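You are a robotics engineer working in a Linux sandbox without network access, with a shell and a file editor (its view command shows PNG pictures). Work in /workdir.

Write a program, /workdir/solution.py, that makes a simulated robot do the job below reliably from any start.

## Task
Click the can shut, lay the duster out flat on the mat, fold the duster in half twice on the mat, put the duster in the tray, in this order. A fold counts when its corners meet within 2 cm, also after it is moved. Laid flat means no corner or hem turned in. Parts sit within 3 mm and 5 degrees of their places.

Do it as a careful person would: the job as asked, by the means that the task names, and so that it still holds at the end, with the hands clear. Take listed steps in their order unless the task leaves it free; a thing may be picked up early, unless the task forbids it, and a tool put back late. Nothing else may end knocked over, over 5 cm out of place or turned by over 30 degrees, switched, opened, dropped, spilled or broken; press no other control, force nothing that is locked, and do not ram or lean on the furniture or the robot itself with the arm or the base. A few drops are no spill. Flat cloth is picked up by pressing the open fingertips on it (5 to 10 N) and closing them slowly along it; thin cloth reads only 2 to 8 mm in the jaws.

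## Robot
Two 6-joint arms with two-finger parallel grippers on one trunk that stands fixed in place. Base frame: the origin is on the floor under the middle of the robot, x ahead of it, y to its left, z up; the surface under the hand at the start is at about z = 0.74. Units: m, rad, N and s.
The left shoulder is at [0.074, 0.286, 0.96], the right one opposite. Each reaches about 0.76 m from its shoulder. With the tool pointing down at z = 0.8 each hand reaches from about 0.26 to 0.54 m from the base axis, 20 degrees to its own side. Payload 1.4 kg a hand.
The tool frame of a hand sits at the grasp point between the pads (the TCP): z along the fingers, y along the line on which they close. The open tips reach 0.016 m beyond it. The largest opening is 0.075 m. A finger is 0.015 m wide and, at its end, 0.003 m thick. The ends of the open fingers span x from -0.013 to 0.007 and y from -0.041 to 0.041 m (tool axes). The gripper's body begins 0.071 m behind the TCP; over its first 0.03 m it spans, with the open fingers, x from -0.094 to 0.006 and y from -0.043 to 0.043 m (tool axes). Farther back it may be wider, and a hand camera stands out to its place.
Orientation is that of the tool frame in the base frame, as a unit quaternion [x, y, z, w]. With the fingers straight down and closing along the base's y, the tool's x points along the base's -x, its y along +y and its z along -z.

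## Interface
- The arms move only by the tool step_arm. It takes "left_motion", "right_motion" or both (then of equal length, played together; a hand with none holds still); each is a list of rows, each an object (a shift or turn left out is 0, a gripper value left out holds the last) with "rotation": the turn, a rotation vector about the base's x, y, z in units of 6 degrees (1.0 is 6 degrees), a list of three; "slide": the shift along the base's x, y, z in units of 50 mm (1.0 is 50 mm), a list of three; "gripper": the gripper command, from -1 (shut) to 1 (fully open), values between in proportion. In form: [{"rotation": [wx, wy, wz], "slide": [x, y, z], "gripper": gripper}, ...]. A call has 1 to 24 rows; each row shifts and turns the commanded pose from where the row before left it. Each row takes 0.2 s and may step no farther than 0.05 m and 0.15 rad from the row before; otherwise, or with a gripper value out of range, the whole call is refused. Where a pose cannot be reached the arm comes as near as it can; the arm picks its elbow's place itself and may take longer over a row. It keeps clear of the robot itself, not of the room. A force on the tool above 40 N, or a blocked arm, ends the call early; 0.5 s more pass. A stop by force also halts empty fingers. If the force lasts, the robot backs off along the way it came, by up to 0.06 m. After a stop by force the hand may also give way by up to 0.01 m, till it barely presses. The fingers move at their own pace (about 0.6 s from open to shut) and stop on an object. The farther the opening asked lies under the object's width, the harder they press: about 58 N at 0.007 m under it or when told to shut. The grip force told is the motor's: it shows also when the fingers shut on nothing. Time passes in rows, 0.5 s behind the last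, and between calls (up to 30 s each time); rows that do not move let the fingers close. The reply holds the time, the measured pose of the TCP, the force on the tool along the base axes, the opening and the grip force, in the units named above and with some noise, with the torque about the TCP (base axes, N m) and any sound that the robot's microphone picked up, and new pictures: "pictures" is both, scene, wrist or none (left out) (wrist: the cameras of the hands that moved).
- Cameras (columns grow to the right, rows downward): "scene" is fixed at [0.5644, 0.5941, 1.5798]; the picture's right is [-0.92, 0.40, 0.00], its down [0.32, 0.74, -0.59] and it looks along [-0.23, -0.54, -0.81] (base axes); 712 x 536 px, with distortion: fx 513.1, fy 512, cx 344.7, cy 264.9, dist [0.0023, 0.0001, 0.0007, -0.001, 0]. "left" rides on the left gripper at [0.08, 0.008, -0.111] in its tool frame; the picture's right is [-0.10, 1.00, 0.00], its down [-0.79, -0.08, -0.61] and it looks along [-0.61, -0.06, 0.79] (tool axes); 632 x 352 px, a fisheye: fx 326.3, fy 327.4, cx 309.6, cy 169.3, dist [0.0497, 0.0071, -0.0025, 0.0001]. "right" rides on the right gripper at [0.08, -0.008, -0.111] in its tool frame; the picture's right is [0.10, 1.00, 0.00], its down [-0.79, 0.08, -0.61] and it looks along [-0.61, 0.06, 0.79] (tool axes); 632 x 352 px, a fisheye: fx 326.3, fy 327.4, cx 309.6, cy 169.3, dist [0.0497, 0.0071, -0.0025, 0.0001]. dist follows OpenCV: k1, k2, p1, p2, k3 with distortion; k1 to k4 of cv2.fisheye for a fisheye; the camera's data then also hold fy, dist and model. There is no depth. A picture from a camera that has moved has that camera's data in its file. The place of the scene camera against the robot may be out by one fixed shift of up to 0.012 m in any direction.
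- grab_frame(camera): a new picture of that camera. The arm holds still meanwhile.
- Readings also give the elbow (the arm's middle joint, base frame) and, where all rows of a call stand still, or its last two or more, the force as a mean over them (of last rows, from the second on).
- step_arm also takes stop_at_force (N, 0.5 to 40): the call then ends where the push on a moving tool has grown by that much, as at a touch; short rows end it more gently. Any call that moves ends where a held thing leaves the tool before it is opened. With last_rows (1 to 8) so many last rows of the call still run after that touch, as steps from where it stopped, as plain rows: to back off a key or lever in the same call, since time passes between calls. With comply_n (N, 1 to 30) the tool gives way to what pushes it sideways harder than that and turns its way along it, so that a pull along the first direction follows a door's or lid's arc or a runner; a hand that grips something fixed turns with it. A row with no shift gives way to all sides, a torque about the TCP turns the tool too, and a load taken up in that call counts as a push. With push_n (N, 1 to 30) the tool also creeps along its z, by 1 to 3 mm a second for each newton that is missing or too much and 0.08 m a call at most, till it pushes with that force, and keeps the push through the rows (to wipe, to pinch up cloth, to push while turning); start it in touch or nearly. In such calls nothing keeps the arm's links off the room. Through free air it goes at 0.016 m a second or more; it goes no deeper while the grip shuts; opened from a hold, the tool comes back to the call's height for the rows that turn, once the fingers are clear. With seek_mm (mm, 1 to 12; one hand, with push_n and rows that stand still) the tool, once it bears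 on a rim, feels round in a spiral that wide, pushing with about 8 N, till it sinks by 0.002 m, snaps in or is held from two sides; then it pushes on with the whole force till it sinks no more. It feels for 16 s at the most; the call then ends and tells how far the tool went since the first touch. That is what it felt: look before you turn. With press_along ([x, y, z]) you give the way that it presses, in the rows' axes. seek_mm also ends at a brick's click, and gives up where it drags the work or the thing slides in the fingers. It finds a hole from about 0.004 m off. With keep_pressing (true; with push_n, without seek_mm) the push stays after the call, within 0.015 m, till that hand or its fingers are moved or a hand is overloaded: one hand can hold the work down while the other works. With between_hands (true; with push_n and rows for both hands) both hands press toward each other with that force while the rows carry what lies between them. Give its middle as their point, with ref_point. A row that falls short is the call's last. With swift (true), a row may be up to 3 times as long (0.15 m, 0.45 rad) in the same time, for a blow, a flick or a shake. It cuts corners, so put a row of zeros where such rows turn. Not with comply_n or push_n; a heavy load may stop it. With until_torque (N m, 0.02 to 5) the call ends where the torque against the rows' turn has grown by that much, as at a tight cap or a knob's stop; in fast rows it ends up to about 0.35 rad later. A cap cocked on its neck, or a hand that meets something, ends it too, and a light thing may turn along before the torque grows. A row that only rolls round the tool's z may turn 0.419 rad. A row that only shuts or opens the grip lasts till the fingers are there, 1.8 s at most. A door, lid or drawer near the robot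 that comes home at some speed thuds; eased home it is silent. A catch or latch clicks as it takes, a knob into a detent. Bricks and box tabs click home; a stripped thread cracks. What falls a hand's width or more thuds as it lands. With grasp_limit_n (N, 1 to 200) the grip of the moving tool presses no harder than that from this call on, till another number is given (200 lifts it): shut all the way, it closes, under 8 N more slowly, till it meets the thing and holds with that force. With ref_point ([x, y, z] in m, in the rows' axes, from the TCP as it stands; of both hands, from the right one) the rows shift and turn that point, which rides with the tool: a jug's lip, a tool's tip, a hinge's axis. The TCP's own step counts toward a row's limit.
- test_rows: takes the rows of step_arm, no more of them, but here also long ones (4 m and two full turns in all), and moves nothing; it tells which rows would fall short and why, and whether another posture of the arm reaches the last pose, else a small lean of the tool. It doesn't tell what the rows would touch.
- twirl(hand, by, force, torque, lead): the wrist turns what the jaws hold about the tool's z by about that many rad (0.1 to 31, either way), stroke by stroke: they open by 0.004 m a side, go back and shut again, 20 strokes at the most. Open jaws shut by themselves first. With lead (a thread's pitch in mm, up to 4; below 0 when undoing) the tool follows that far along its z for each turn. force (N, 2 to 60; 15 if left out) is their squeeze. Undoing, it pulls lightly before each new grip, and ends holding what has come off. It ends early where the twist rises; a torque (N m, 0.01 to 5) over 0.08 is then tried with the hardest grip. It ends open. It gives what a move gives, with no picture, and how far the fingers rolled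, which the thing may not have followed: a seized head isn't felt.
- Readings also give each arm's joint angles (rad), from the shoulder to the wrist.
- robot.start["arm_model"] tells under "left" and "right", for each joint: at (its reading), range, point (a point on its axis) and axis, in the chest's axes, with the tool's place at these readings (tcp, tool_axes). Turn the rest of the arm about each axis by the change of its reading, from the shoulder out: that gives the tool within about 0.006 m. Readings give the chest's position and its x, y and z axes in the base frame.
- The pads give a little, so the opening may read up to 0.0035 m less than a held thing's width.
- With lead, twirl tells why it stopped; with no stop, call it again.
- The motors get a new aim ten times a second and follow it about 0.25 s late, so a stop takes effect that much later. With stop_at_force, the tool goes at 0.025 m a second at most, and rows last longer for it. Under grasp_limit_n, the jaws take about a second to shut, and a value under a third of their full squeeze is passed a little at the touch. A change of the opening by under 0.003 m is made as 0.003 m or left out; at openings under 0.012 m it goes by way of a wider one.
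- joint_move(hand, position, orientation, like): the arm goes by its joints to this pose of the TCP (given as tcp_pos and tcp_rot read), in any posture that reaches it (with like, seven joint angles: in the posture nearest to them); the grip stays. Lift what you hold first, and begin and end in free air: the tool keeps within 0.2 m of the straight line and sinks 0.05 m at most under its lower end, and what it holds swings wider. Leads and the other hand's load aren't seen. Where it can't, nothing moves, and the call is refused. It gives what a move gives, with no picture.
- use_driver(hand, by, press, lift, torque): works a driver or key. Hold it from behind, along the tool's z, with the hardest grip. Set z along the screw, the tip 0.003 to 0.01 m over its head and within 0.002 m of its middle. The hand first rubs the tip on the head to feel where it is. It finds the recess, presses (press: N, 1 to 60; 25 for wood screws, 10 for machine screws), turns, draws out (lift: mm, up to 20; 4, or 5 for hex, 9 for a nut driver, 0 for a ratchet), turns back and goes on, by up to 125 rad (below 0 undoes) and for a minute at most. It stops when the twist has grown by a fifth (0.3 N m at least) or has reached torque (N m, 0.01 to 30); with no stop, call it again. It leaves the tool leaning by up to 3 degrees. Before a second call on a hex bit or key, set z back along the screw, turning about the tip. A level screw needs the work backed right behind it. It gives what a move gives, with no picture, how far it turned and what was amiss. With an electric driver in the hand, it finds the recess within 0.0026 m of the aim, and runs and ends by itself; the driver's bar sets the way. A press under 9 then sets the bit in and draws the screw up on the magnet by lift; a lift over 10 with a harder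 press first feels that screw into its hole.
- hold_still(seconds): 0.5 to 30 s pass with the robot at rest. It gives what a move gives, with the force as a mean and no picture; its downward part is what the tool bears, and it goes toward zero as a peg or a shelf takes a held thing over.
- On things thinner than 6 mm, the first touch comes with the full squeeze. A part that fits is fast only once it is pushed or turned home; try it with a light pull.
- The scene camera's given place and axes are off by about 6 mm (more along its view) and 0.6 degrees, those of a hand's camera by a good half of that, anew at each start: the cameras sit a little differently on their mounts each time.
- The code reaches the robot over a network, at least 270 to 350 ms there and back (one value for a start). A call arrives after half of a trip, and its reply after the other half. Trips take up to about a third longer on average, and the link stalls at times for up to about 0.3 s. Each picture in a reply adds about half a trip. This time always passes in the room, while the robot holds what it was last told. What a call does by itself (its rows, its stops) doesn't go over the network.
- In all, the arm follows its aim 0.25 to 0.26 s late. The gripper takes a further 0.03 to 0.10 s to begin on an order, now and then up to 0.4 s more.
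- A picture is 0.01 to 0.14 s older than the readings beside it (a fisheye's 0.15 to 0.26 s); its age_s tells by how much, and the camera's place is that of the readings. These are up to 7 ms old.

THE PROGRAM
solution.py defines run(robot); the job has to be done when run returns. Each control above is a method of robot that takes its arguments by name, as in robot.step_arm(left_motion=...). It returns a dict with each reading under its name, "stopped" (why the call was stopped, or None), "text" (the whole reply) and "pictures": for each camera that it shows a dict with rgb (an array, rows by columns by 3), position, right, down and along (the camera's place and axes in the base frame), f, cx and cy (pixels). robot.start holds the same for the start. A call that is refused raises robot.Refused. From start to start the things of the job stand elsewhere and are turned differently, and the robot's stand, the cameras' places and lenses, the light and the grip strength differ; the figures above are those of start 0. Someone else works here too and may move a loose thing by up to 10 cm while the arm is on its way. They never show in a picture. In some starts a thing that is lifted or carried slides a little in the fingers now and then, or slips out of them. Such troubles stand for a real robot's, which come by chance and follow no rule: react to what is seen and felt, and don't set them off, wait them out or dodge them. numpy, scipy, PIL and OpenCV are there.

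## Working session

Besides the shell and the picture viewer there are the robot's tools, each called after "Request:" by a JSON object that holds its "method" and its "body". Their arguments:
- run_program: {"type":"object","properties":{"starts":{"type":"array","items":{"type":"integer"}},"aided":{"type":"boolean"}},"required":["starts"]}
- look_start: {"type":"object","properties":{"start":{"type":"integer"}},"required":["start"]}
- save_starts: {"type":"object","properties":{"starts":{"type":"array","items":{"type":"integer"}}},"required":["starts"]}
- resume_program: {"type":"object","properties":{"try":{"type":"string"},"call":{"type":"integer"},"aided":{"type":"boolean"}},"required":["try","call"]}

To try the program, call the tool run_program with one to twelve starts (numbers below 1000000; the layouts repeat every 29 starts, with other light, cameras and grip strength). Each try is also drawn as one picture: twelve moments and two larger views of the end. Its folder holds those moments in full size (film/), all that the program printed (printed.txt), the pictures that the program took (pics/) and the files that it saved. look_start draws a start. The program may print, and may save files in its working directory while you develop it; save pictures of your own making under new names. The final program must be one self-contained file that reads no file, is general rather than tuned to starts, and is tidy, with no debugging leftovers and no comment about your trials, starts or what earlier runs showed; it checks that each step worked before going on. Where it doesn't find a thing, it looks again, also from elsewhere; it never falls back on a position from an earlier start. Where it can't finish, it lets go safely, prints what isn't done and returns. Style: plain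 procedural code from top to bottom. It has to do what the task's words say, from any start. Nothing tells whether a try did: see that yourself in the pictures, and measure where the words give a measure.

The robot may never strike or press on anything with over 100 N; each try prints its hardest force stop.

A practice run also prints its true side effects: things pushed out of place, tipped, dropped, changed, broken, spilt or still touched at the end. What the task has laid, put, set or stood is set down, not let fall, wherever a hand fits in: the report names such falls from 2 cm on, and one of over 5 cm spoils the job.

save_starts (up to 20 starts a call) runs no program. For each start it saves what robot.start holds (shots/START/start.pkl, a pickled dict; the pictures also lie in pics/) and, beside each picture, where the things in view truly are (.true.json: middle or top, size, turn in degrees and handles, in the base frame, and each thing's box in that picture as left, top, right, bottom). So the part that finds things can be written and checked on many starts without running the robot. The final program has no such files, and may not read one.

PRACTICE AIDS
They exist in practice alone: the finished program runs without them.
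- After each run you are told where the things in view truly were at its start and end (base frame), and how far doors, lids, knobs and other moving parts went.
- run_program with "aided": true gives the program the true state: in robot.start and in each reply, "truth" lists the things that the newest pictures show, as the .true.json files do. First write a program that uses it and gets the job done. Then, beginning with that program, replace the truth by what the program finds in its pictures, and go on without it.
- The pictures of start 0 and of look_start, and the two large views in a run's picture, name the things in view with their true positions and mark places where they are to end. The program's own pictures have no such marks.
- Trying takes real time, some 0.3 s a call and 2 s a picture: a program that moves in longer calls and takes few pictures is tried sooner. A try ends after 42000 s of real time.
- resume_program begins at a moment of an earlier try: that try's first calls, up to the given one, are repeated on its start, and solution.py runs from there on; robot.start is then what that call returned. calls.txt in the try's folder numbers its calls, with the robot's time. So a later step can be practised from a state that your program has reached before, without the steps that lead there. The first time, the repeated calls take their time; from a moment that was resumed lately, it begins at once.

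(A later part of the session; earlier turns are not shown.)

```bash
cd /workdir/dev; wc -l *.py | tail -40; cat core.py
```

```text
    16 flats.py
   228 fold.py
   172 fold_mid.py
   131 fold_old.py
   171 fold_two.py
    10 hangs.py
     9 high.py
    14 hyst.py
    21 hyst2.py
    23 laid.py
    11 last.py
    55 main.py
     8 misses.py
    51 off.py
     4 ov.py
    14 pick.py
   113 see.py
    12 sh.py
    17 sheet.py
    11 some.py
     7 t1.py
    10 t10.py
    16 t11.py
     8 t2.py
     5 t3.py
    18 t4.py
     9 t5.py
     8 t6.py
    12 t7.py
     9 t8.py
    16 t9.py
   110 things.py
     9 tops.py
    67 tray.py
    18 und.py
     1 v.py
    51 vis0.py
     9 wf.py
     4 x.py
  3755 total
import cv2
import numpy as np
from scipy.optimize import least_squares
from scipy.spatial.transform import Rotation

HANDS = ("left", "right")
SIDE = {"left": 1.0, "right": -1.0}
OTHER = {"left": "right", "right": "left"}
UP = np.array([0.0, 0.0, 1.0])
TABLE = 0.74
OPEN = 0.075
DOWN_TOOL = np.diag([-1.0, 1.0, -1.0])
TIP = np.array([0.003, 0.0, 0.016])
ERROR_TERMS = 24

S = {}


# ---------------------------------------------------------------- geometry

def unit(v):
    v = np.asarray(v, float)
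    return v / (np.linalg.norm(v) + 1e-12)


def length(v):
    return float(np.linalg.norm(v))


def rot(v):
    return cv2.Rodrigues(np.asarray(v, float))[0]


def rotvec(R):
    return Rotation.from_matrix(R).as_rotvec()


def heading(v):
    return float(np.degrees(np.arctan2(v[1], v[0])))


def direction(degrees):
    return np.array([np.cos(np.radians(degrees)), np.sin(np.radians(degrees))])


def wrap(degrees, period=360.0):
    return (degrees + period / 2) % period - period / 2


def above(xy, level):
    return np.array([xy[0], xy[1], TABLE + level])


# ---------------------------------------------------------------- arm model

def tool(yaw, pitch=0.0):
    """Fingers down, turned by yaw and leaning forward by pitch (degrees)."""
    return rot([0, 0, np.radians(yaw)]) @ rot([0, -np.radians(pitch), 0]) @ DOWN_TOOL


def shoulder(hand):
    return np.array([0.06, 0.3 * SIDE[hand], 0.96])


def arm_chain(hand, p, R):
    """Joint points and axes for a TCP pose, and how far it is from the arm's limits."""
    upper, fore = 0.264, 0.2523
    wrist = p - 0.044 * R[:, 0] - 0.1663 * R[:, 2]
    w = wrist - shoulder(hand)
    Z = rot([0, 0, np.arctan2(w[1], w[0])])
    M = Z.T @ R @ DOWN_TOOL
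    pitch, side, roll = np.arctan2(M[0, 2], M[2, 2]), -np.arcsin(np.clip(M[1, 2], -1, 1)), np.arctan2(M[1, 0], M[1, 1])
    x, z = np.hypot(w[0], w[1]) - 0.02 + 0.074 * np.sin(pitch), w[2] + 0.074 * np.cos(pitch)
    span = np.hypot(x, z)
    bend = np.arccos(np.clip((span ** 2 - upper ** 2 - fore ** 2) / (2 * upper * fore), -1, 1))
    lift = np.arctan2(x, z) - np.arctan2(fore * np.sin(bend), upper + fore * np.cos(bend))
    elbow = bend + 0.2402
    room = min((upper + fore - span) * 8, 3.054 - elbow, 1.536 - abs(pitch + np.pi - lift - elbow),
               1.536 - abs(side), 2.059 - abs(roll), lift + 1.2)
    P = Z @ rot([0, pitch, 0])
    top = shoulder(hand) + 0.02 * Z[:, 0]
    points = [shoulder(hand), top, top + upper * Z @ [np.sin(lift), 0, np.cos(lift)], wrist + 0.074 * P[:, 2], wrist, wrist]
    return np.array(points), np.array([UP, Z[:, 1], Z[:, 1], Z[:, 1], P[:, 0], R[:, 2]]), room


def error_basis(hand, p, R):
    """Turn and shift of the tool for each kind of error: joint zeros, mounts, sag and link lengths."""
    points, axes, _ = arm_chain(hand, p, R)
    joint = np.c_[axes, np.cross(axes, p - points)]
    load = np.sum(axes * np.cross(p - 0.04 * R[:, 0] - 0.13 * R[:, 2] - points, -UP), axis=1)
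    eye, none = np.eye(3), np.zeros((3, 3))
    links = np.diff(points[1:5], axis=0)
    return np.vstack([0.03 * joint,
                      0.012 * np.c_[eye, np.cross(eye, p - points[0])][:2], 0.007 * np.c_[none, eye],
                      0.008 * np.c_[R.T, none], 0.005 * np.c_[none, R.T],
                      0.1 * (joint * load[:, None])[1:5],
                      0.003 * np.c_[none, links / np.linalg.norm(links, axis=1, keepdims=True)]]).T


def read_pose(hand, reply=None):
    reply = reply or S["reply"]
    return np.array(reply[hand + "_tcp_pos"], float), Rotation.from_quat(reply[hand + "_tcp_rot"]).as_matrix()


def to_true(hand, p, R):
    """Where the fingertips truly are when the arm reads this pose."""
    e = error_basis(hand, p, R) @ S["error"][hand]
    R = rot(e[:3]) @ R
    return p + e[3:] + R @ (TIP + S["tip"][hand]), R


def to_read(hand, tip, R):
    p, Q = tip - R @ TIP, R
    for _ in range(3):
        e = error_basis(hand, p, Q) @ S["error"][hand]
        p, Q = tip - e[3:] - R @ (TIP + S["tip"][hand]), rot(-e[:3]) @ R
    return p, Q


def pose(hand):
    return to_true(hand, *read_pose(hand))


def aim(hand):
    return to_true(hand, *S["aim"][hand])


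def hand_points(tip, R, width):
    """Points on the fingers, the gripper's body and, last, the camera."""
    fingers = [(x, side * (width / 2 + 0.003 + 0.27 * s), -s) for s in (0, 0.015, 0.03, 0.05, 0.07) for side in (-1, 1)
               for x in (0.004, -0.006 - 0.45 * s, -0.016 - 0.9 * s)]
    body = [(x, y, -s) for x in (0.005, -0.045, -0.097) for y in (-0.05, 0, 0.05) for s in (0.087, 0.13, 0.18)]
    return tip + np.array(fingers + body + [(0.04, 0, -0.135), (0.08, 0, -0.121)]) @ R.T


def clearance(points, posts):
    """The least distance from points to upright posts given by their tops."""
    d = points[:, None] - posts[None]
    d[..., 2] = np.maximum(d[..., 2], 0)
    return float(np.sqrt((d ** 2).sum(2).min())) if len(posts) else 1.0


def margin(hand, tip, R):
    """How easily a pose is reached: below 0 not at all, from 0.2 on freely. The robot's own beam and post count."""
    p, Q = to_read(hand, np.asarray(tip, float), R)
    points = hand_points(p + Q @ TIP, Q, OPEN)
    beam = np.maximum(points[:, 0] - 0.172, points[:, 2] - 0.86).min()
    post = length((points[-1] - shoulder(hand))[:2]) - 0.095
    return min(arm_chain(hand, p, Q)[2], 16 * beam, 16 * post)


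def easiest(hand, tip, turns):
    """The first of these turns that the arm reaches with ease, or else the best."""
    tip, best = np.asarray(tip, float), None
    for R in turns:
        room = min(margin(hand, tip, R), 0.2)
        if best is None or room > best[0]:
            best = room, R
        if room >= 0.2:
            break
    return tip, best[1]


def posed(hand, tip, yaw, lean=0.0, most=35.0):
    """A pose at this point with both fingertips level, leaning as nearly as it can by lean."""
    return easiest(hand, tip, (tool(yaw, pitch) for pitch in sorted(np.arange(-20, most + 0.1, 2.5), key=lambda pitch: abs(pitch - lean))))


def reaching(hand, tip, R):
    """A pose at this point, turned like R but leaning away from the shoulder as far as the arm needs."""
    outward = heading(tip - shoulder(hand))
    return easiest(hand, tip, (tool(outward, tilt) @ tool(outward).T @ R for tilt in np.arange(0, 70, 2.5)))


# ---------------------------------------------------------------- motion

def line(hand, start, goal, step=0.03, rows=None):
    """Poses along a straight way; the wrist rolls the way round that it can."""
    (p0, R0), (p1, R1) = start, goal
    y0, y1 = (heading(p - shoulder(hand)) + wrap(heading(R[:, 1]) - 90 - heading(p - shoulder(hand))) for p, R in (start, goal))
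    L0, L1 = tool(y0).T @ R0, tool(y1).T @ R1
    lean = rotvec(L1 @ L0.T)
    rows = rows or max(1, int(np.ceil(max(length(p1 - p0) / step, np.hypot(length(lean), np.radians(y1 - y0)) / 0.13))))
    return [(p0 + (p1 - p0) * t, tool(y0 + (y1 - y0) * t) @ rot(lean * t) @ L0) for t in np.arange(1, rows + 1) / rows]


def next_row(hand, goal):
    """The row that leads to a pose (None: the last one). Friction holds each joint back, so each is sent a little farther."""
    (p0, R0), (sent, turned) = S["aim"][hand], S["sent"][hand]
    p, R = S["aim"][hand] = (p0, R0) if goal is None else to_read(hand, *goal)
    points, axes, _ = arm_chain(hand, p, R)
    J = np.c_[axes, np.cross(axes, p - points)].T
    turning = np.linalg.lstsq(J, np.r_[rotvec(R @ R0.T), p - p0], rcond=1e-3)[0]
    slack = np.array([0.004, 0.047 * length((points[4] - points[0])[:2]), 0.012, 0.01, 0.01, 0.01])
    S["lead"][hand] = np.clip(S["lead"][hand] + 6 * (turning - np.clip(turning, -0.001, 0.001)), -slack, slack)
    lead = J @ S["lead"][hand]
    slide, turn = p + lead[3:] - sent, rotvec(rot(lead[:3]) @ R @ turned.T)
    share = 1 / max(1, length(slide) / 0.0495, length(turn) / 0.148)
    S["sent"][hand] = sent + share * slide, rot(share * turn) @ turned
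    return {"slide": (share * slide / 0.05).tolist(), "rotation": (share * turn / np.radians(6)).tolist()}


def restart(hand):
    """Go on from the pose that the arm reads."""
    S["aim"][hand], S["sent"][hand], S["lead"][hand], S["pressed"][hand] = read_pose(hand), read_pose(hand), np.zeros(6), np.inf


def rebase(hand, change):
    """Take it that the arm's aim has moved unseen, as it does in pressing."""
    for key in ("aim", "sent"):
        S[key][hand] = S[key][hand][0] + change, S[key][hand][1]


def play(paths, widths=None, **options):
    """Send true fingertip poses, one a row (None holds still), with the openings wanted in each row."""
    widths, count = widths or {}, max(len(path) for path in paths.values())
    for first in range(0, count, 24):
        motions, last = {}, min(count, first + 24)
        for hand, path in paths.items():
            rows = motions[hand + "_motion"] = [next_row(hand, path[k] if k < len(path) else None) for k in range(first, last)]
            for row, width in zip(rows, np.atleast_1d(widths.get(hand, []))[first:]):
                row["gripper"] = float(np.clip(2 * width / OPEN - 1, -1, 1))
        S["reply"] = S["robot"].step_arm(**motions, **{k: v for k, v in options.items() if k != "pictures" or last == count})
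        S["heard"] += str(S["reply"].get("heard") or "")
        cut_short = S["reply"]["stopped"] or "hand out of reach" in S["reply"]["text"]
        for hand in paths:
            z, aimed = read_pose(hand)[0][2], S["aim"][hand][0][2]
            if cut_short:
                restart(hand)
            elif "push_n" in options:
                rebase(hand, (z - options["push_n"] / 500 - aimed) * UP)
                S["pressed"][hand] = z
            elif z > S["pressed"][hand] + 0.006:
                rebase(hand, (z - aimed) * UP)
                S["pressed"][hand] = np.inf
        if cut_short:
            return False
    return True


def move(goals, step=0.04, widths=None, rest=0, **options):
    """Straight lines to the goals, all hands arriving together."""
    starts = {hand: aim(hand) for hand in goals}
    rows = max(len(line(hand, starts[hand], goals[hand], step)) for hand in goals)
    return play({hand: line(hand, starts[hand], goals[hand], rows=rows) + [None] * rest for hand in goals}, widths, **options)


def shift(hands, offset, step=0.03, **options):
    return move({hand: (aim(hand)[0] + offset, aim(hand)[1]) for hand in hands}, step, **options)


def grip(hands, widths, **options):
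    return play({hand: [None] * len(widths) for hand in hands}, {hand: widths for hand in hands}, **options)


def opening(hand):
    return S["reply"][hand + "_opening"]


def height(hand):
    return pose(hand)[0][2] - TABLE


def blocked(hand):
    """Whether something holds the hand up."""
    return aim(hand)[0][2] - pose(hand)[0][2] < -0.022 or S["reply"][hand + "_wrist_force"][2] > 16


def settle(goals, tolerance=0.002, tries=3, loose=0.008):
    """Correct the hands till they read at these poses."""
    def worst():
        return max(length(p - pose(hand)[0]) + 0.06 * length(rotvec(R @ pose(hand)[1].T)) for hand, (p, R) in goals.items())

    for _ in range(tries):
        if not tolerance < worst() < 0.045 or any(map(blocked, goals)):
            break
        if not move({hand: (aim(hand)[0] + p - pose(hand)[0], R @ pose(hand)[1].T @ aim(hand)[1]) for hand, (p, R) in goals.items()}, 0.012, rest=1):
            return False
    with open("settle.txt", "a") as out: out.write("%s %d %.1f %.1f\n" % (sys._getframe(1).f_code.co_name, _, worst() * 1000, tolerance * 1000)) #dbg
    return worst() < loose


def lower(hand, p, R, **options):
    """Come down the last few centimetres onto a point, straight from above."""
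    return (margin(hand, p, R) > 0.05 and move({hand: (p + 0.02 * UP, R)}, 0.015, rest=1, **options)
            and settle({hand: (p + 0.018 * UP, R)}, 0.006, 2, loose=0.015) and not blocked(hand)
            and shift([hand], p + 0.002 * UP - pose(hand)[0], 0.006, rest=1) and settle({hand: (p, R)}))


def travel(goals, level=0.12, widths=None, **options):
    """Go to the goals over the top of everything on the table."""
    paths = {}
    for hand, (p, R) in goals.items():
        here = aim(hand)
        rise, over = (reaching(hand, above(q, level), Q) if q[2] < TABLE + level - 0.01 else (q, Q) for q, Q in (here, (p, R)))
        paths[hand] = line(hand, here, rise, 0.035) + line(hand, rise, over, 0.045) + line(hand, over, (p, R), 0.025) + [None] * 2
    arrived = play(paths, widths, **options)
    for hand in goals:
        off = read_pose(hand)[0] - S["aim"][hand][0]
        if length(off) > 0.012:
            rebase(hand, off)
    return arrived


def shut(hands, rows=3, **options):
    """Close the fingers; true if each hand then holds something."""
    grip(hands, list(np.linspace(max(map(opening, hands)), 0, rows + 1)[1:]), **options)
    for _ in range(3):
        if S["reply"]["stopped"]:
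            grip(hands, [0], **options)
    return holding(hands)


def holding(hands):
    return all(0.0003 < opening(hand) < 0.018 for hand in hands)


# ---------------------------------------------------------------- cameras

def lens(cam):
    return np.array([cam["f"], cam.get("fy", cam["f"])]), np.array([cam["cx"], cam["cy"]]), np.array(cam.get("dist", [0.0] * 5), float)


def rays(cam, pixels):
    """Unit rays through pixels, in the camera's own axes."""
    f, centre, dist = lens(cam)
    m = (np.asarray(pixels, float).reshape(-1, 2) - centre) / f
    if cam.get("model") == "fisheye":
        bent = angle = np.linalg.norm(m, axis=1) + 1e-9
        for _ in range(6):
            angle = bent / np.polyval(np.r_[dist[3::-1], 1], angle ** 2)
        return np.c_[m * (np.sin(angle) / bent)[:, None], np.cos(angle)]
    d = np.c_[cv2.undistortPoints(m[:, None], np.eye(3), dist)[:, 0], np.ones(len(m))] if len(m) else np.zeros((0, 3))
    return d / np.linalg.norm(d, axis=1, keepdims=True)


def pixels_of(cam, d):
    """Pixels of directions given in the camera's own axes."""
    f, centre, dist = lens(cam)
    if cam.get("model") == "fisheye":
        r = np.hypot(d[:, 0], d[:, 1]) + 1e-12
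        angle = np.minimum(np.arctan2(r, d[:, 2]), 1.6)
        return d[:, :2] * (angle * np.polyval(np.r_[dist[3::-1], 1], angle ** 2) / r)[:, None] * f + centre
    x, y = np.clip(d[:, :2] / np.maximum(d[:, 2:], 1e-3), -2, 2).T
    r2 = x * x + y * y
    k = 1 + dist[0] * r2 + dist[1] * r2 ** 2 + dist[4] * r2 ** 3
    return np.c_[x * k + 2 * dist[2] * x * y + dist[3] * (r2 + 2 * x * x),
                 y * k + 2 * dist[3] * x * y + dist[2] * (r2 + 2 * y * y)] * f + centre


def camera_pose(view, e=None):
    """The camera's true place and axes."""
    if e is None:
        e = view["basis"] @ S["error"][view["name"]]
    E = rot(e[:3])
    return view["pivot"] + e[3:] + E @ (view["position"] - view["pivot"]), E @ view["axes"]


def project(view, points):
    place, axes = camera_pose(view)
    return pixels_of(view, (np.asarray(points, float).reshape(-1, 3) - place) @ axes)


def on_plane(view, pixels, level=0.0):
    """Where pixels lie on a level plane at this height over the table."""
    place, axes = camera_pose(view)
    d = rays(view, pixels) @ axes.T
    return place[:2] + d[:, :2] * ((TABLE + level - place[2]) / np.minimum(d[:, 2], -0.02))[:, None]


def sample(image, pixels):
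    q = np.asarray(pixels, np.float32)
    flat = q.reshape(len(q), -1, 2)
    return cv2.remap(image, flat, None, cv2.INTER_LINEAR, borderMode=cv2.BORDER_REPLICATE).reshape(q.shape[:-1] + image.shape[2:])


def make_view(name, reply, picture):
    """A picture with what is needed to place it, in white-balanced log colours."""
    view = dict(picture, name=name, position=np.array(picture["position"], float))
    u, _, vt = np.linalg.svd(np.array([picture["right"], picture["down"], picture["along"]], float).T)
    view["axes"] = u @ vt
    if name == "scene":
        view["pivot"], view["basis"] = view["position"], np.diag([0.01] * 3 + [0.01] * 3)
    else:
        view["pivot"], view["tool"] = read_pose(name, reply)
        view["basis"], view["opening"] = error_basis(name, view["pivot"], view["tool"]), reply[name + "_opening"]
    x = cv2.GaussianBlur(picture["rgb"].astype(np.float32), (0, 0), 0.8) + 4
    top = x.max(2)
    pale = (x.min(2) > 0.75 * top) & (top > np.percentile(top, 60)) & (top < 250)
    if name not in S["white"] and pale.sum() > 2000:
        S["white"][name] = np.median(x[pale], axis=0)
    white = S["white"].get(name, np.ones(3, np.float32))
    view["log"] = np.log(x * (white.mean() / white)).astype(np.float32)
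    return view


def colour(log, name):
    r, g, b = log.transpose(2, 0, 1)
    if name == "green":
        return (g - r > 0.3) & (g - b > 0.08)
    if name == "greenish":
        return (g - r > 0.08) & (g - b > 0.06)
    if name == "blue":
        return (b - r > 0.55) & (b - g > 0.35)
    return (r - b > 0.33) & (r - g > 0.03) & (r - g < 0.6) & (g - b > 0.17)


def overhead(view, centre, half, level, cell):
    """The picture spread on a level plane: the places of the cells, their colours and which of them it covers."""
    steps = np.arange(-half, half, cell)
    grid = np.stack(np.meshgrid(steps, steps, indexing="ij"), -1) + centre[:2]
    pixels = project(view, np.c_[grid.reshape(-1, 2), np.full(len(steps) ** 2, TABLE + level)]).reshape(grid.shape)
    return grid, sample(view["log"], pixels), np.all((pixels > 1) & (pixels < np.array(view["log"].shape[1::-1]) - 2), axis=-1)


def blobs(mask, smallest):
    """The connected parts of a mask, largest first."""
    count, labels, stats, _ = cv2.connectedComponentsWithStats(mask.astype(np.uint8))
    return [labels == i for i in np.argsort(-stats[1:, 4]) + 1 if stats[i, 4] >= smallest]


def tidy(mask, size=3):
    return cv2.morphologyEx(mask.astype(np.uint8), cv2.MORPH_OPEN, np.ones((size, size), np.uint8)) > 0


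def outline(mask):
    """Border pixels of a mask, and the outward direction at each."""
    contours, _ = cv2.findContours(mask.astype(np.uint8), cv2.RETR_LIST, cv2.CHAIN_APPROX_NONE)
    if not contours:
        return np.zeros((0, 2)), np.zeros((0, 2))
    p = np.vstack(contours)[:, 0]
    soft = cv2.GaussianBlur(mask.astype(np.float32), (0, 0), 2.5)
    n = -np.c_[cv2.Sobel(soft, -1, 1, 0)[p[:, 1], p[:, 0]], cv2.Sobel(soft, -1, 0, 1)[p[:, 1], p[:, 0]]]
    inside = (p.min(1) > 5) & (p[:, 0] < mask.shape[1] - 6) & (p[:, 1] < mask.shape[0] - 6)
    return p[inside].astype(float), (n / (np.linalg.norm(n, axis=1, keepdims=True) + 1e-9))[inside]


def table_border(view, mask):
    """Exact pixels of a dark mask's border where the pale table lies behind it."""
    p, n = outline(mask)
    if not len(p):
        return p
    t = np.arange(-3, 5.1, 0.5)
    r, g, b = sample(view["log"], p[:, None] + n[:, None] * t[:, None]).transpose(2, 0, 1)
    good = (np.abs(r - g)[:, -1] < 0.1) & (np.abs(b - g)[:, -1] < 0.12) & (r[:, -1] - r[:, 0] > 0.7)
    v = np.exp(r)
    share = np.clip((v[:, -1:] - v) / (v[:, -1:] - v[:, :1] + 1e-6), 0, 1)
    return (p + n * (t[0] - 0.25 + 0.5 * share.sum(1))[:, None])[good]


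# ---------------------------------------------------------------- calibration on the mat's edges

def mat_corners(mat=None):
    x, y, turn, a, b = S["mat"] if mat is None else mat
    return np.array([[a, b], [-a, b], [-a, -b], [a, -b]]) @ rot([0, 0, turn])[:2, :2].T + [x, y]


def mat_pixels(view):
    parts = blobs(tidy(colour(view["log"], "green"), 5), 600)
    if not parts:
        return np.zeros((0, 2))
    return table_border(view, np.any([m for m in parts if m.sum() > 0.2 * parts[0].sum()], axis=0))


def edge_misfit(view, x, sides=None):
    """Pixel distances from the seen mat edge to the model; x is the camera's error, then the mat."""
    place, axes = camera_pose(view, x[:6])
    d = view["edge"] @ axes.T
    a = np.c_[mat_corners(x[6:]), np.full(4, TABLE)] - place
    b = np.roll(a, -1, axis=0)
    n = np.cross(a, b)
    n /= np.linalg.norm(n, axis=1, keepdims=True)
    off = d @ n.T
    if sides is None:
        a, b = (v / np.linalg.norm(v, axis=1, keepdims=True) for v in (a, b))
        beyond = np.maximum(0, np.maximum(-d @ np.cross(n, a).T, -d @ np.cross(b, n).T))
        sides = np.argmin(np.hypot(off, beyond), axis=1)
    return off[np.arange(len(d)), sides] * view["f"], sides


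def calibrate(scales=(3.0, 1.5)):
    """Fit the mat, the scene camera and both arms' errors to all mat edges seen so far."""
    spans = {"scene": slice(5, 11), "left": slice(11, 11 + ERROR_TERMS), "right": slice(11 + ERROR_TERMS, None)}
    for scale in scales:
        x = np.r_[S["mat"], S["error"]["scene"], S["error"]["left"], S["error"]["right"]]
        prior = np.r_[np.full(5, 1 / 0.03 ** 2), np.ones(len(x) - 5)]
        H, g = np.diag(prior), prior * (x - np.r_[S["mat_seen"], np.zeros(len(x) - 5)])
        for view in S["edges"]:
            local = np.r_[view["basis"] @ S["error"][view["name"]], S["mat"]]
            r, sides = edge_misfit(view, local)
            J = np.array([edge_misfit(view, local + 1e-5 * e, sides)[0] - r for e in np.eye(11)]).T / 1e-5
            A = np.zeros((len(r), len(x)))
            A[:, :5], A[:, spans[view["name"]]] = J[:, 6:], J[:, :6] @ view["basis"]
            w = (2.0 if view["name"] == "scene" else 0.25) / (1 + (r / scale) ** 2)
            H, g = H + A.T @ (A * w[:, None]), g + A.T @ (w * r)
        x -= np.linalg.solve(H, g)
        S["mat"] = x[:5]
        S["error"] = {name: x[span] for name, span in spans.items()}


def remember_edges(view):
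    edge = mat_pixels(view)
    if len(edge) >= 40:
        edge = edge[np.linspace(0, len(edge) - 1, 200 if view["name"] == "scene" else 48).astype(int)]
        S["edges"].append(dict({k: view[k] for k in ("name", "position", "axes", "pivot", "basis", "f")}, edge=rays(view, edge)))


def views(learn=True):
    """The pictures of the last reply; the mat's edges in them refine the calibration."""
    found = {name: make_view(name, S["reply"], picture) for name, picture in S["reply"].get("pictures", {}).items()}
    if learn:
        for name in HANDS:
            if name in found:
                remember_edges(found[name])
        calibrate()
    return found


def look(name="scene"):
    return make_view(name, S["reply"], S["robot"].grab_frame(camera=name)["pictures"][name])


def find_fingertips(hand, shots):
    """How far the fingertips lie from where the hand's camera expects them."""
    view = shots[0]
    bright = np.max([2.5 * np.exp(v["log"].max(2)) - 1.5 * np.exp(v["log"].min(2)) for v in shots], axis=0)

    def expected(offset):
        tips = view["pivot"] + (offset + [[0.0065, -0.0388, 0.0135], [0.0065, 0.0388, 0.0135]]) @ view["tool"].T
        return pixels_of(view, (tips - view["position"]) @ view["axes"])

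    seen = []
    for u, v in np.round(expected(np.zeros(3))).astype(int):
        patch = cv2.resize(bright[v - 30:v + 45, u - 30:u + 30], None, fx=4, fy=4, interpolation=cv2.INTER_LINEAR)
        dark = blobs(patch < 0.6 * np.percentile(patch, 5) + 0.4 * np.percentile(patch, 50), 1000)
        if not dark or dark[0][0].any():
            return np.zeros(3)
        rows, columns = np.nonzero(dark[0])
        seen.append([u - 30.4 + columns[rows < rows.min() + 8].mean() / 4, v - 30.4 + rows.min() / 4])
    fit = least_squares(lambda d: np.r_[(expected(d) - seen).ravel(), d / 0.008], np.zeros(3))
    return fit.x if length(fit.x) < 0.015 else np.zeros(3)


def begin(robot):
    S.clear()
    S.update(robot=robot, reply=robot.start, edges=[], white={}, heard="", bite={}, aim={}, sent={}, lead={}, pressed={},
             tip={hand: np.zeros(3) for hand in HANDS},
             error={"scene": np.zeros(6), "left": np.zeros(ERROR_TERMS), "right": np.zeros(ERROR_TERMS)})
    for hand in HANDS:
        restart(hand)


def find_mat(view):
    if len(mat_pixels(view)) < 200:
        return False
    points = on_plane(view, outline(blobs(tidy(colour(view["log"], "green"), 7), 1)[0])[0])
    centre, size, turn = cv2.minAreaRect(points.astype(np.float32))
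    if abs(wrap(turn, 180)) > 45:
        size = size[::-1]
    S["mat"] = S["mat_seen"] = np.r_[centre, np.radians(wrap(turn, 90)), np.array(size) / 2]
    remember_edges(view)
    calibrate((30, 10, 3))
    return True


def parked(hand):
    return np.array([0.22, 0.41 * SIDE[hand], 0.97]), tool(20 * SIDE[hand])


def park(hands=HANDS):
    """Bring the open hands out of the scene camera's way; an arm that is stuck draws back a little first."""
    for _ in range(3):
        if travel({hand: parked(hand) for hand in hands}, widths={hand: OPEN for hand in hands}):
            break
        for hand in hands:
            p, R = pose(hand)
            move({hand: reaching(hand, p + 0.04 * unit(above(shoulder(hand) + [0.25, 0, 0], 0.25) - p), R)})


def survey():
    """Find the mat, then view it with both hands to learn where the arms truly are."""
    park()
    if not find_mat(look()):
        return False
    x, y = S["mat"][:2]
    shots = {hand: [] for hand in HANDS}
    plan = [((-0.20, 0.20, 0.22), 35, 0), ((-0.02, 0.20, 0.13), 75, 10), ((-0.17, 0.13, 0.11), 5, 15), ((-0.10, 0.17, 0.20), 45, 25)]
    for (dx, dy, level), yaw, pitch in plan:
        move({hand: posed(hand, above((max(x + dx, 0.23), y + dy * SIDE[hand]), level), -yaw * SIDE[hand], pitch) for hand in HANDS},
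             0.048, rest=2, pictures="wrist")
        for hand, view in views(False).items():
            shots[hand].append(view)
            remember_edges(view)
    calibrate((40, 20, 10, 5, 3, 1.5, 1.5))
    for hand in HANDS:
        S["tip"][hand] = find_fingertips(hand, shots[hand])
    return True
```

```bash
cd /workdir/dev; cat cloth.py
```

```text
# ---------------------------------------------------------------- holding the duster

PRESS = {"push_n": 7, "press_along": [0, 0, -1]}
FIRM = dict(PRESS, push_n=12)
AWKWARD = 3.5
SPAN = 0.25


def obstacles(hand):
    """Posts on the can, the tray and the other hand."""
    other = OTHER[hand]
    return np.vstack([ring(S["can"], 0.03, 0.045), tray_posts(*S["tray"]), hand_points(*pose(other), opening(other))])


def facing(hand, xy, yaw, lean=0, width=0.04):
    """The cheapest way to stand on a point with the fingers facing about along yaw: its cost and the hand's turn."""
    p, posts, best = above(xy, 0.0), obstacles(hand), (np.inf, None)
    for off in (0, 15, -15, 30, -30, 45, -45):
        if abs(off) / 30 < best[0]:
            R = posed(hand, p, yaw + off, lean)[1]
            cost = (abs(off) / 30 + 4 * (1 + R[2, 2]) + 30 * max(0, 0.2 - margin(hand, p, R))
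                    + 300 * max(0, 0.015 - clearance(hand_points(p, R, width), posts)))
            best = min(best, (cost, R), key=lambda choice: choice[0])
    return best


def tilted(R, way, degrees):
    """The hand's turn with its side toward this way raised."""
    return rot(np.radians(degrees) * np.r_[way[1], -way[0], 0]) @ R


def pinch(hand, xy, R, width=0.04, level=0.008):
    """Press the open fingertips down, close them slowly and lift a little."""
    if not lower(hand, above(xy, level), R, widths={hand: width}):
        return False
    grip([hand], [width] * 6, **PRESS)
    z, roll = height(hand), np.degrees(pose(hand)[1][2, 1]); off = (pose(hand)[0][:2] - xy) @ R[:2, :2] * 1000 #dbg
    shut([hand], 6, **PRESS)
    move({hand: (above(aim(hand)[0], 0.02), R)}, 0.012, rest=1)
    print(" pinch %s %s w %.0f roll %.1f/%.1f lean %.0f off %.0f %.0f z %.1f up %.0f o %.1f" % (hand, sys._getframe(1).f_code.co_name, width * 1000, np.degrees(R[2, 1]), roll, np.degrees(np.arcsin(-R[2, 0])), *off, z * 1000, height(hand) * 1000, opening(hand) * 1000)) #dbg
    return holding([hand]) and opening(hand) > 0.0012


def take_corner(hand, corner, bite):
    """Pinch a corner this far in from its tip, after a close look at it; a miss is followed by another kind of bite."""
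    for deeper, width, tilt in ((0, 0.058, 0), (0.003, 0.045, 0), (0.004, 0.06, 2), (0.006, 0.06, -2)):
        cost, R = facing(hand, corner["point"], corner["inward"], width=width)
        if cost > AWKWARD:
            continue
        parts = duster_borders(hover(hand, corner["point"], R, 0.07, width), corner["point"], 0.1)
        corner = outermost(parts, corner["inward"] + 180, corner["point"], 0.04)
        if corner is None:
            return False
        S["bite"][hand] = bite + deeper
        if pinch(hand, corner["point"] + S["bite"][hand] * direction(corner["inward"]), tilted(R, R[:, 1], tilt), width):
            return True
    return False


def take_tip(hand, middle, tip):
    """Creep up on a tip that stands out of the heap till the fingers catch its very end."""
    outward = unit(tip - middle)
    for distance in (0.14, 0.06):
        cost, R = facing(hand, tip + 0.01 * outward, heading(-outward), 20)
        if cost > AWKWARD:
            return False
        border, sure = duster_border(hover(hand, tip, R, distance), tip, 0.12, 0.012)
        near = border[sure & (np.linalg.norm(border - tip, axis=1) < 0.3 * distance)]
        if not len(near):
            return False
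        tip = near[np.argmax(near @ outward)]
    ahead = unit(-R[:2, 0])
    if not lower(hand, above(tip - 0.014 * ahead, 0.004), R):
        return False
    for k in range(9):
        if shut([hand]) and opening(hand) > 0.0014:
            print(" crept", k, opening(hand)) #dbg
            return True
        grip([hand], [0.04])
        settle({hand: (above(tip + (0.005 * k - 0.009) * ahead, 0.004), R)}, 0, 1)
    return False


def side_by_side(middle, face, span, level, toe=35):
    """Poses for both hands, level and turned toward each other."""
    return {hand: reaching(hand, above(middle + side * span / 2 * direction(face + 90), level), tool(face - side * toe))
            for hand, side in SIDE.items()}


def sweep(start, face, span, stops, toe=35, **options):
    """Carry both hands side by side through stops: each a way ahead of the start and a height. True if both still hold."""
    paths, last = {hand: [] for hand in HANDS}, {hand: aim(hand) for hand in HANDS}
    for ahead, level in stops:
        goals = side_by_side(start + ahead * direction(face), face, span, level, toe)
        rows = max(len(line(hand, last[hand], goals[hand], 0.025)) for hand in HANDS)
        for hand in HANDS:
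            paths[hand] += line(hand, last[hand], goals[hand], rows=rows)
        last = goals
    play({hand: path + [None] * 2 for hand, path in paths.items()}, **options)
    return holding(HANDS)


def carry(hand, start, way, yaw, stops, **options):
    """Take one hand through stops: each a way from the start and a height."""
    path, last = [], aim(hand)
    for ahead, level in stops:
        goal = reaching(hand, *posed(hand, above(start + ahead * way, level), yaw))
        path, last = path + line(hand, last, goal, 0.018), goal
    return play({hand: path + [None] * 2}, **options)


def release(hands, width=0.016):
    grip(hands, [width] * 3)
    move({hand: reaching(hand, aim(hand)[0] - 0.06 * aim(hand)[1][:, 2], aim(hand)[1]) for hand in hands}, 0.015)


def stand(goals, width):
    """Bring the hands just over these poses, ready to press down."""
    travel({hand: (p + 0.035 * UP, R) for hand, (p, R) in goals.items()}, 0.08, {hand: width for hand in goals})
    return settle({hand: (p + 0.025 * UP, R) for hand, (p, R) in goals.items()}, 0.004, loose=0.012)


def pat(hand, spot, yaw):
    """Press a place that stands up flat with the shut fingers."""
    if stand({hand: posed(hand, above(spot, 0.015), yaw)}, 0):
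        grip([hand], [0] * 14, **FIRM)
    shift([hand], 0.08 * UP, 0.02)


def spread(corners):
    """Undo the pinch at corners: stand astride the ridge that it left and open the fingers."""
    spots = {hand: c["point"] + 0.03 * direction(c["inward"]) for hand, c in corners.items()}
    turns = {hand: facing(hand, spots[hand], c["inward"], width=0.05) for hand, c in corners.items()}
    goals = {hand: (above(spots[hand], 0.003), R) for hand, (cost, R) in turns.items() if cost < AWKWARD}
    if goals:
        if stand(goals, 0.02):
            grip(goals, [0.02] * 11, **PRESS)
            grip(goals, [0.03, 0.04] + [0.05] * 4, **PRESS)
        shift(goals, 0.08 * UP, 0.02)


def set_down():
    """Lower what the hands still hold of the duster, let go of it and draw the hands back."""
    hands = [hand for hand in HANDS if holding([hand])]
    if hands:
        move({hand: reaching(hand, above(aim(hand)[0], 0.015), aim(hand)[1]) for hand in hands}, 0.025, rest=1)
        release(hands)
    park()


# ---------------------------------------------------------------- laying the duster flat

def near_edge():
    return max(S["mat"][0] - S["mat"][3] + 0.02, 0.245)


def between_hands():
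    return (aim("left")[0] + aim("right")[0])[:2] / 2


def find_duster(level=0.003):
    """With the hands out of the way, the duster's outline from the scene picture, or else from a hand's camera."""
    set_down()
    centre, view = S["mat"][:2], look()
    can, score = find_disc(view, LID, S["can"], 0.15, 0.045)
    S["can"] = can if score > 0.35 else S["can"]
    border, sure = duster_border(view, centre + [0.02, 0], 0.48, level)
    for hand, spot in (("right", (0.05, -0.22)), ("left", (0, 0)), ("right", (0, -0.4)), ("left", (0, 0.3))):
        if area_of(border) > 0.06 and sure.mean() > 0.5:
            break
        seen = duster_border(overlook(hand, centre + spot), centre + spot, 0.3, level)
        border, sure = max((border, sure), seen, key=lambda found: area_of(found[0]))
        park([hand])
    return border, sure


def take_two(four):
    """Take the two near corners of a duster that lies mostly open."""
    face = heading(four[3]["tip"] - four[0]["tip"]) - 90
    return abs(wrap(face)) < 40 and all(take_corner(hand, dict(corner, inward=face - 45 * SIDE[hand]), 0.004)
                                        for hand, corner in (("right", four[0]), ("left", four[3])))


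def take_one(border, sure, attempt):
    """Take a corner that lies clear, or else a tip of the heap, or else its middle; gives the hand that holds it."""
    middle = border.mean(0)
    corners = [(facing(hand, c["tip"], c["inward"])[0] + SIDE[hand] - 10 * min(c["hems"]), hand, c)
               for c in corners_of(border, sure) if c["clean"] and area_of(border) > 0.55 for hand in HANDS]
    for _, hand, corner in sorted(corners, key=lambda choice: choice[0])[:2]:
        if take_corner(hand, corner, 0.008):
            return hand
        park()
    hand = min(HANDS, key=lambda hand: length(middle - shoulder(hand)[:2]) + (0.12, 0.12, -0.02)[attempt % 3] * SIDE[hand])
    seen = duster_border(overlook(hand, middle, 0.2), middle, 0.19, 0.015)[0] if area_of(border) < 0.33 else border
    if area_of(seen) < 0.06:
        return None
    middle = (seen.min(0) + seen.max(0)) / 2
    for turn in np.roll([-135, 180, -90, 135], -attempt)[:3]:
        if take_tip(hand, middle, seen[np.argmax(seen @ direction(turn * -SIDE[hand]))]):
            return hand
    cost, R = facing(hand, middle, heading(middle - shoulder(hand)[:2]))
    travel({hand: (above(middle, 0.08), R)}, 0.1, {hand: 0.04})
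    return hand if cost < AWKWARD and pinch(hand, middle, R, level=0.03) else None


def trail(hand, start, way, yaw, stops):
    """Let the duster hang from one hand, then draw it onto the mat so that its lowest point, a corner, trails behind."""
    move({hand: reaching(hand, above(aim(hand)[0], max(0.2, height(hand))), aim(hand)[1])}, 0.03)
    move({hand: posed(hand, above((start + aim(hand)[0][:2]) / 2, 0.42), yaw, 30, 70)}, 0.03)
    move({hand: posed(hand, above(start, 0.43), yaw, 30, 70)}, 0.03, rest=4)
    report(" hang") #dbg
    for along, level in stops:
        move({hand: posed(hand, above(start + along * direction(way), level), yaw, 20, 70)}, 0.025)
    return holding([hand])


def regrip(hand):
    """Lay the duster down away from the robot and take the corner that trails with the right hand."""
    start = np.array([0.3, min(S["mat"][1] - 0.05, 0.11)])
    trail(hand, start, 0, heading(start + [0.15, 0] - shoulder(hand)[:2]), [(0.0, 0.39), (0.08, 0.31), (0.25, 0.13), (0.3, 0.04)])
    tail = outermost([find_duster()], 180)
    print(" regrip", tail and (tail["tip"], round(tail["angle"]), tail["hems"])) #dbg
    return tail is not None and take_corner("right", tail, 0.008)


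def take_hem(least):
    """Trail the duster from the right hand and, if it is long enough, take a hem near the trailing corner with the left."""
    start = np.array([S["mat"][0] / 2 + 0.19, min(S["mat"][1] + 0.13, 0.265)])
    if not trail("right", start, -100, 70, [(0.0, 0.39), (0.1, 0.32), (0.31, 0.13)]):
        return False
    spot, held = start - [0, 0.01], pose("right")[0][:2]
    parts = duster_borders(hover("left", spot, posed("left", above(spot, 0.1), -80)[1], 0.17), spot, 0.19)
    tail = outermost(parts, 80)
    print(" tail", tail and (tail["tip"], round(tail["angle"]), tail["hems"], round(length(tail["point"] - held), 3))) #dbg
    if tail is None or length(tail["point"] - held) < least:
        return False
    side = 0 if tail["hems"][1] < 0.05 < tail["hems"][0] else 1
    border = np.vstack([border for border, _ in parts])
    spot = border[np.argmin(np.linalg.norm(border - tail["point"] - 0.06 * tail["ways"][side], axis=1))]
    inward = direction(heading(spot - tail["point"]) + (90, -90)[side])
    cost, R = facing("left", spot, heading(held - spot))
    if cost > AWKWARD:
        return False
    travel({"left": (above(spot + 0.012 * inward, 0.04), R)}, 0.06, {"left": 0.04})
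    return any(pinch("left", spot + bite * inward, tilted(R, R[:, 1] * (R[:2, 1] @ inward), tilt))
               for bite, tilt in ((0.008, 3), (0.024, 0), (0.012, 5)))


def take_neighbour():
    """Hang the duster between a corner and the far hem, lay the corner that hangs lowest on the mat and take it instead of the hem."""
    start = np.array([near_edge(), S["mat"][1]])
    sweep(start, 0, 0.26, [(0.06, 0.2)], 60)
    sweep(start, 0, 0.3, [(0.0, 0.27)], 60)
    if not sweep(start, 0, 0.3, [(0.0, 0.24), (0.1, 0.17), (0.27, 0.05)], 50):
        return False
    move({"left": reaching("left", aim("left")[0] - 0.03 * UP, aim("left")[1])}, 0.015, rest=1)
    grip(["left"], [0.02, 0.04, 0.04])
    spot, held = start + [0.07, 0], pose("right")[0][:2]
    corner = outermost(duster_borders(hover("left", spot, posed("left", above(spot, 0.1), -30)[1], 0.16), spot, 0.19), 170)
    print(" next", corner and (corner["tip"], round(corner["angle"]), corner["hems"], round(length(corner["tip"] - held), 3))); report(" wedge") #dbg
    return corner is not None and length(corner["point"] - held) > 0.17 and take_corner("left", corner, 0.008)


def open_out(hand):
    """From any hold on the duster, work on till the hands hold two neighbouring corners."""
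    for least in (0.27, 0.2):
        if hand == "right" and take_hem(least):
            return take_neighbour()
        park([OTHER[hand]])
        if not (holding([hand]) and regrip(hand)):
            return False
        hand = "right"
    return False


def lay_out(span):
    """Let the duster hang from two corners far out, then draw it flat onto the mat toward the robot."""
    start = np.array([max(S["mat"][0] - S["mat"][3] + 0.025, 0.266), S["mat"][1] + 0.005])
    far = next((ahead for ahead in np.arange(0.38, 0.28, -0.01)
                if min(margin(hand, *goal) for hand, goal in side_by_side(start + [ahead, 0], 0, span, 0.3).items()) > 0.15), 0.28)
    sweep(between_hands(), 0, span - 0.025, [(0.03, 0.15)])
    if sweep(start, 0, span - 0.01, [(far - 0.27, 0.32)]):
        sweep(start, 0, span, [(far, 0.3), (far - 0.01, 0.25), (far - 0.15, 0.17), (0.13, 0.095)])
        sweep(start, 0, span + 0.018, [(0.06, 0.04), (0.0, 0.012)])


def best_side(four, sides, repeats):
    """The side to hang the duster from, counted from the near one: it has true corners, and the duster is short across it."""
    faults = [abs(sides[k] - HEM + 0.007) + 0.5 * (sides[k - 1] + sides[k - 3])
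              + sum(0.0003 * min(abs(c["angle"] - 90), 40) for c in (four[k - 1], four[k])) for k in range(4)]
    print(" faults", (np.array(faults) - 0.29) * 1000) #dbg
    return int(np.argmin(np.add(faults, [0.03 * repeats - 0.025, 0.008, 1, 0])))


def steer(four, by):
    """Press on two opposite corners and steer the duster to the mat's middle, turning it by this angle."""
    right, left = (four[k + (by < -20)]["point"] for k in (0, 2))
    middle, goal = (right + left) / 2, np.array([max(S["mat"][0] - 0.02, 0.402), S["mat"][1]])
    radius, paths = length(left - right) / 2 - 0.045, {hand: [] for hand in HANDS}
    for t in np.linspace(0, 1, 17):
        for hand, side in SIDE.items():
            spot = middle + t * (goal - middle) + side * radius * direction(heading(left - right) + t * by)
            paths[hand].append(reaching(hand, above(spot, 0.0), tool((t - 0.5) * by - 15 * side)))
    going = stand({hand: paths[hand][0] for hand in HANDS}, 0) and grip(HANDS, [0] * 12, **PRESS)
    for k in range(1, 17, 4):
        going = going and play({hand: [(np.r_[p[:2], aim(hand)[0][2]], R) for p, R in paths[hand][k:k + 4]] for hand in HANDS}, **PRESS)
    shift(HANDS, 0.08 * UP, 0.02)


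def lies_flat(border, least):
    """Whether an outline is that of the whole duster on the mat, with no corner or hem turned in."""
    four, sides = four_corners(border)
    across = [length(four[k]["point"] - four[k + 2]["point"]) for k in (0, 1)]
    print("flat? %.3f" % area_of(border), sides, np.array(across), [(round(c["angle"]), round(c["blunt"] * 1000)) for c in four], "%.3f" % beyond_mat(border)); report(" truly t=%.0f" % S["reply"]["time"]) #dbg
    return (area_of(border) > least and sides.min() > 0.26 and min(across) > 0.388 and beyond_mat(border) < 0.006
            and all(c["blunt"] < 0.008 and c["angle"] < 110 for c in four[1:3]))


def lay_flat():
    """Work the duster open till it lies flat on the mat within both hands' reach; gives its corners, or None."""
    passes, repeats, laid, pinched = 0, 0, 0, False
    for attempt in range(12):
        if S["reply"]["time"] > LIMIT: return None #dbg
        border, sure = find_duster()
        if pinched and area_of(border) > 0.8:
            lies_flat(border, 0.9) #dbg
            four, _ = four_corners(border)
            spread({"right": four[0], "left": four[3]})
            border, sure = find_duster()
        if not len(border):
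            continue
        (four, sides), pinched = four_corners(border), False
        flat = lies_flat(border, max(0.895, 0.935 - 0.01 * laid))
        if area_of(border) > min(0.42 + 0.1 * passes, 0.8) and sides.max() > 0.25:
            side = 0 if flat else best_side(four, sides, repeats)
            by = wrap(90 - heading(four[side - 1]["tip"] - four[side]["tip"]))
            print(" side", "NRFL"[side], round(by)) #dbg
            if abs(by) > 30 or min(four[0]["point"][0], four[3]["point"][0]) < 0.232:
                steer(four, np.clip(by, -100, 100))
                four, sides = four_corners(find_duster()[0])
                report(" turned") #dbg
            elif flat:
                return four
            passes, repeats = passes + 1, 0 if side else repeats + 1
            if not flat and 0.18 < sides[0] < 0.33 and take_two(four):
                laid, pinched = laid + 1, True
                lay_out(np.clip(sides[0], 0.245, 0.265))
        else:
            passes, repeats = 0, 0
            hand = take_one(border, sure, attempt)
            if hand and open_out(hand):
                laid, pinched = laid + 1, True
                lay_out(0.258)
    return None
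```

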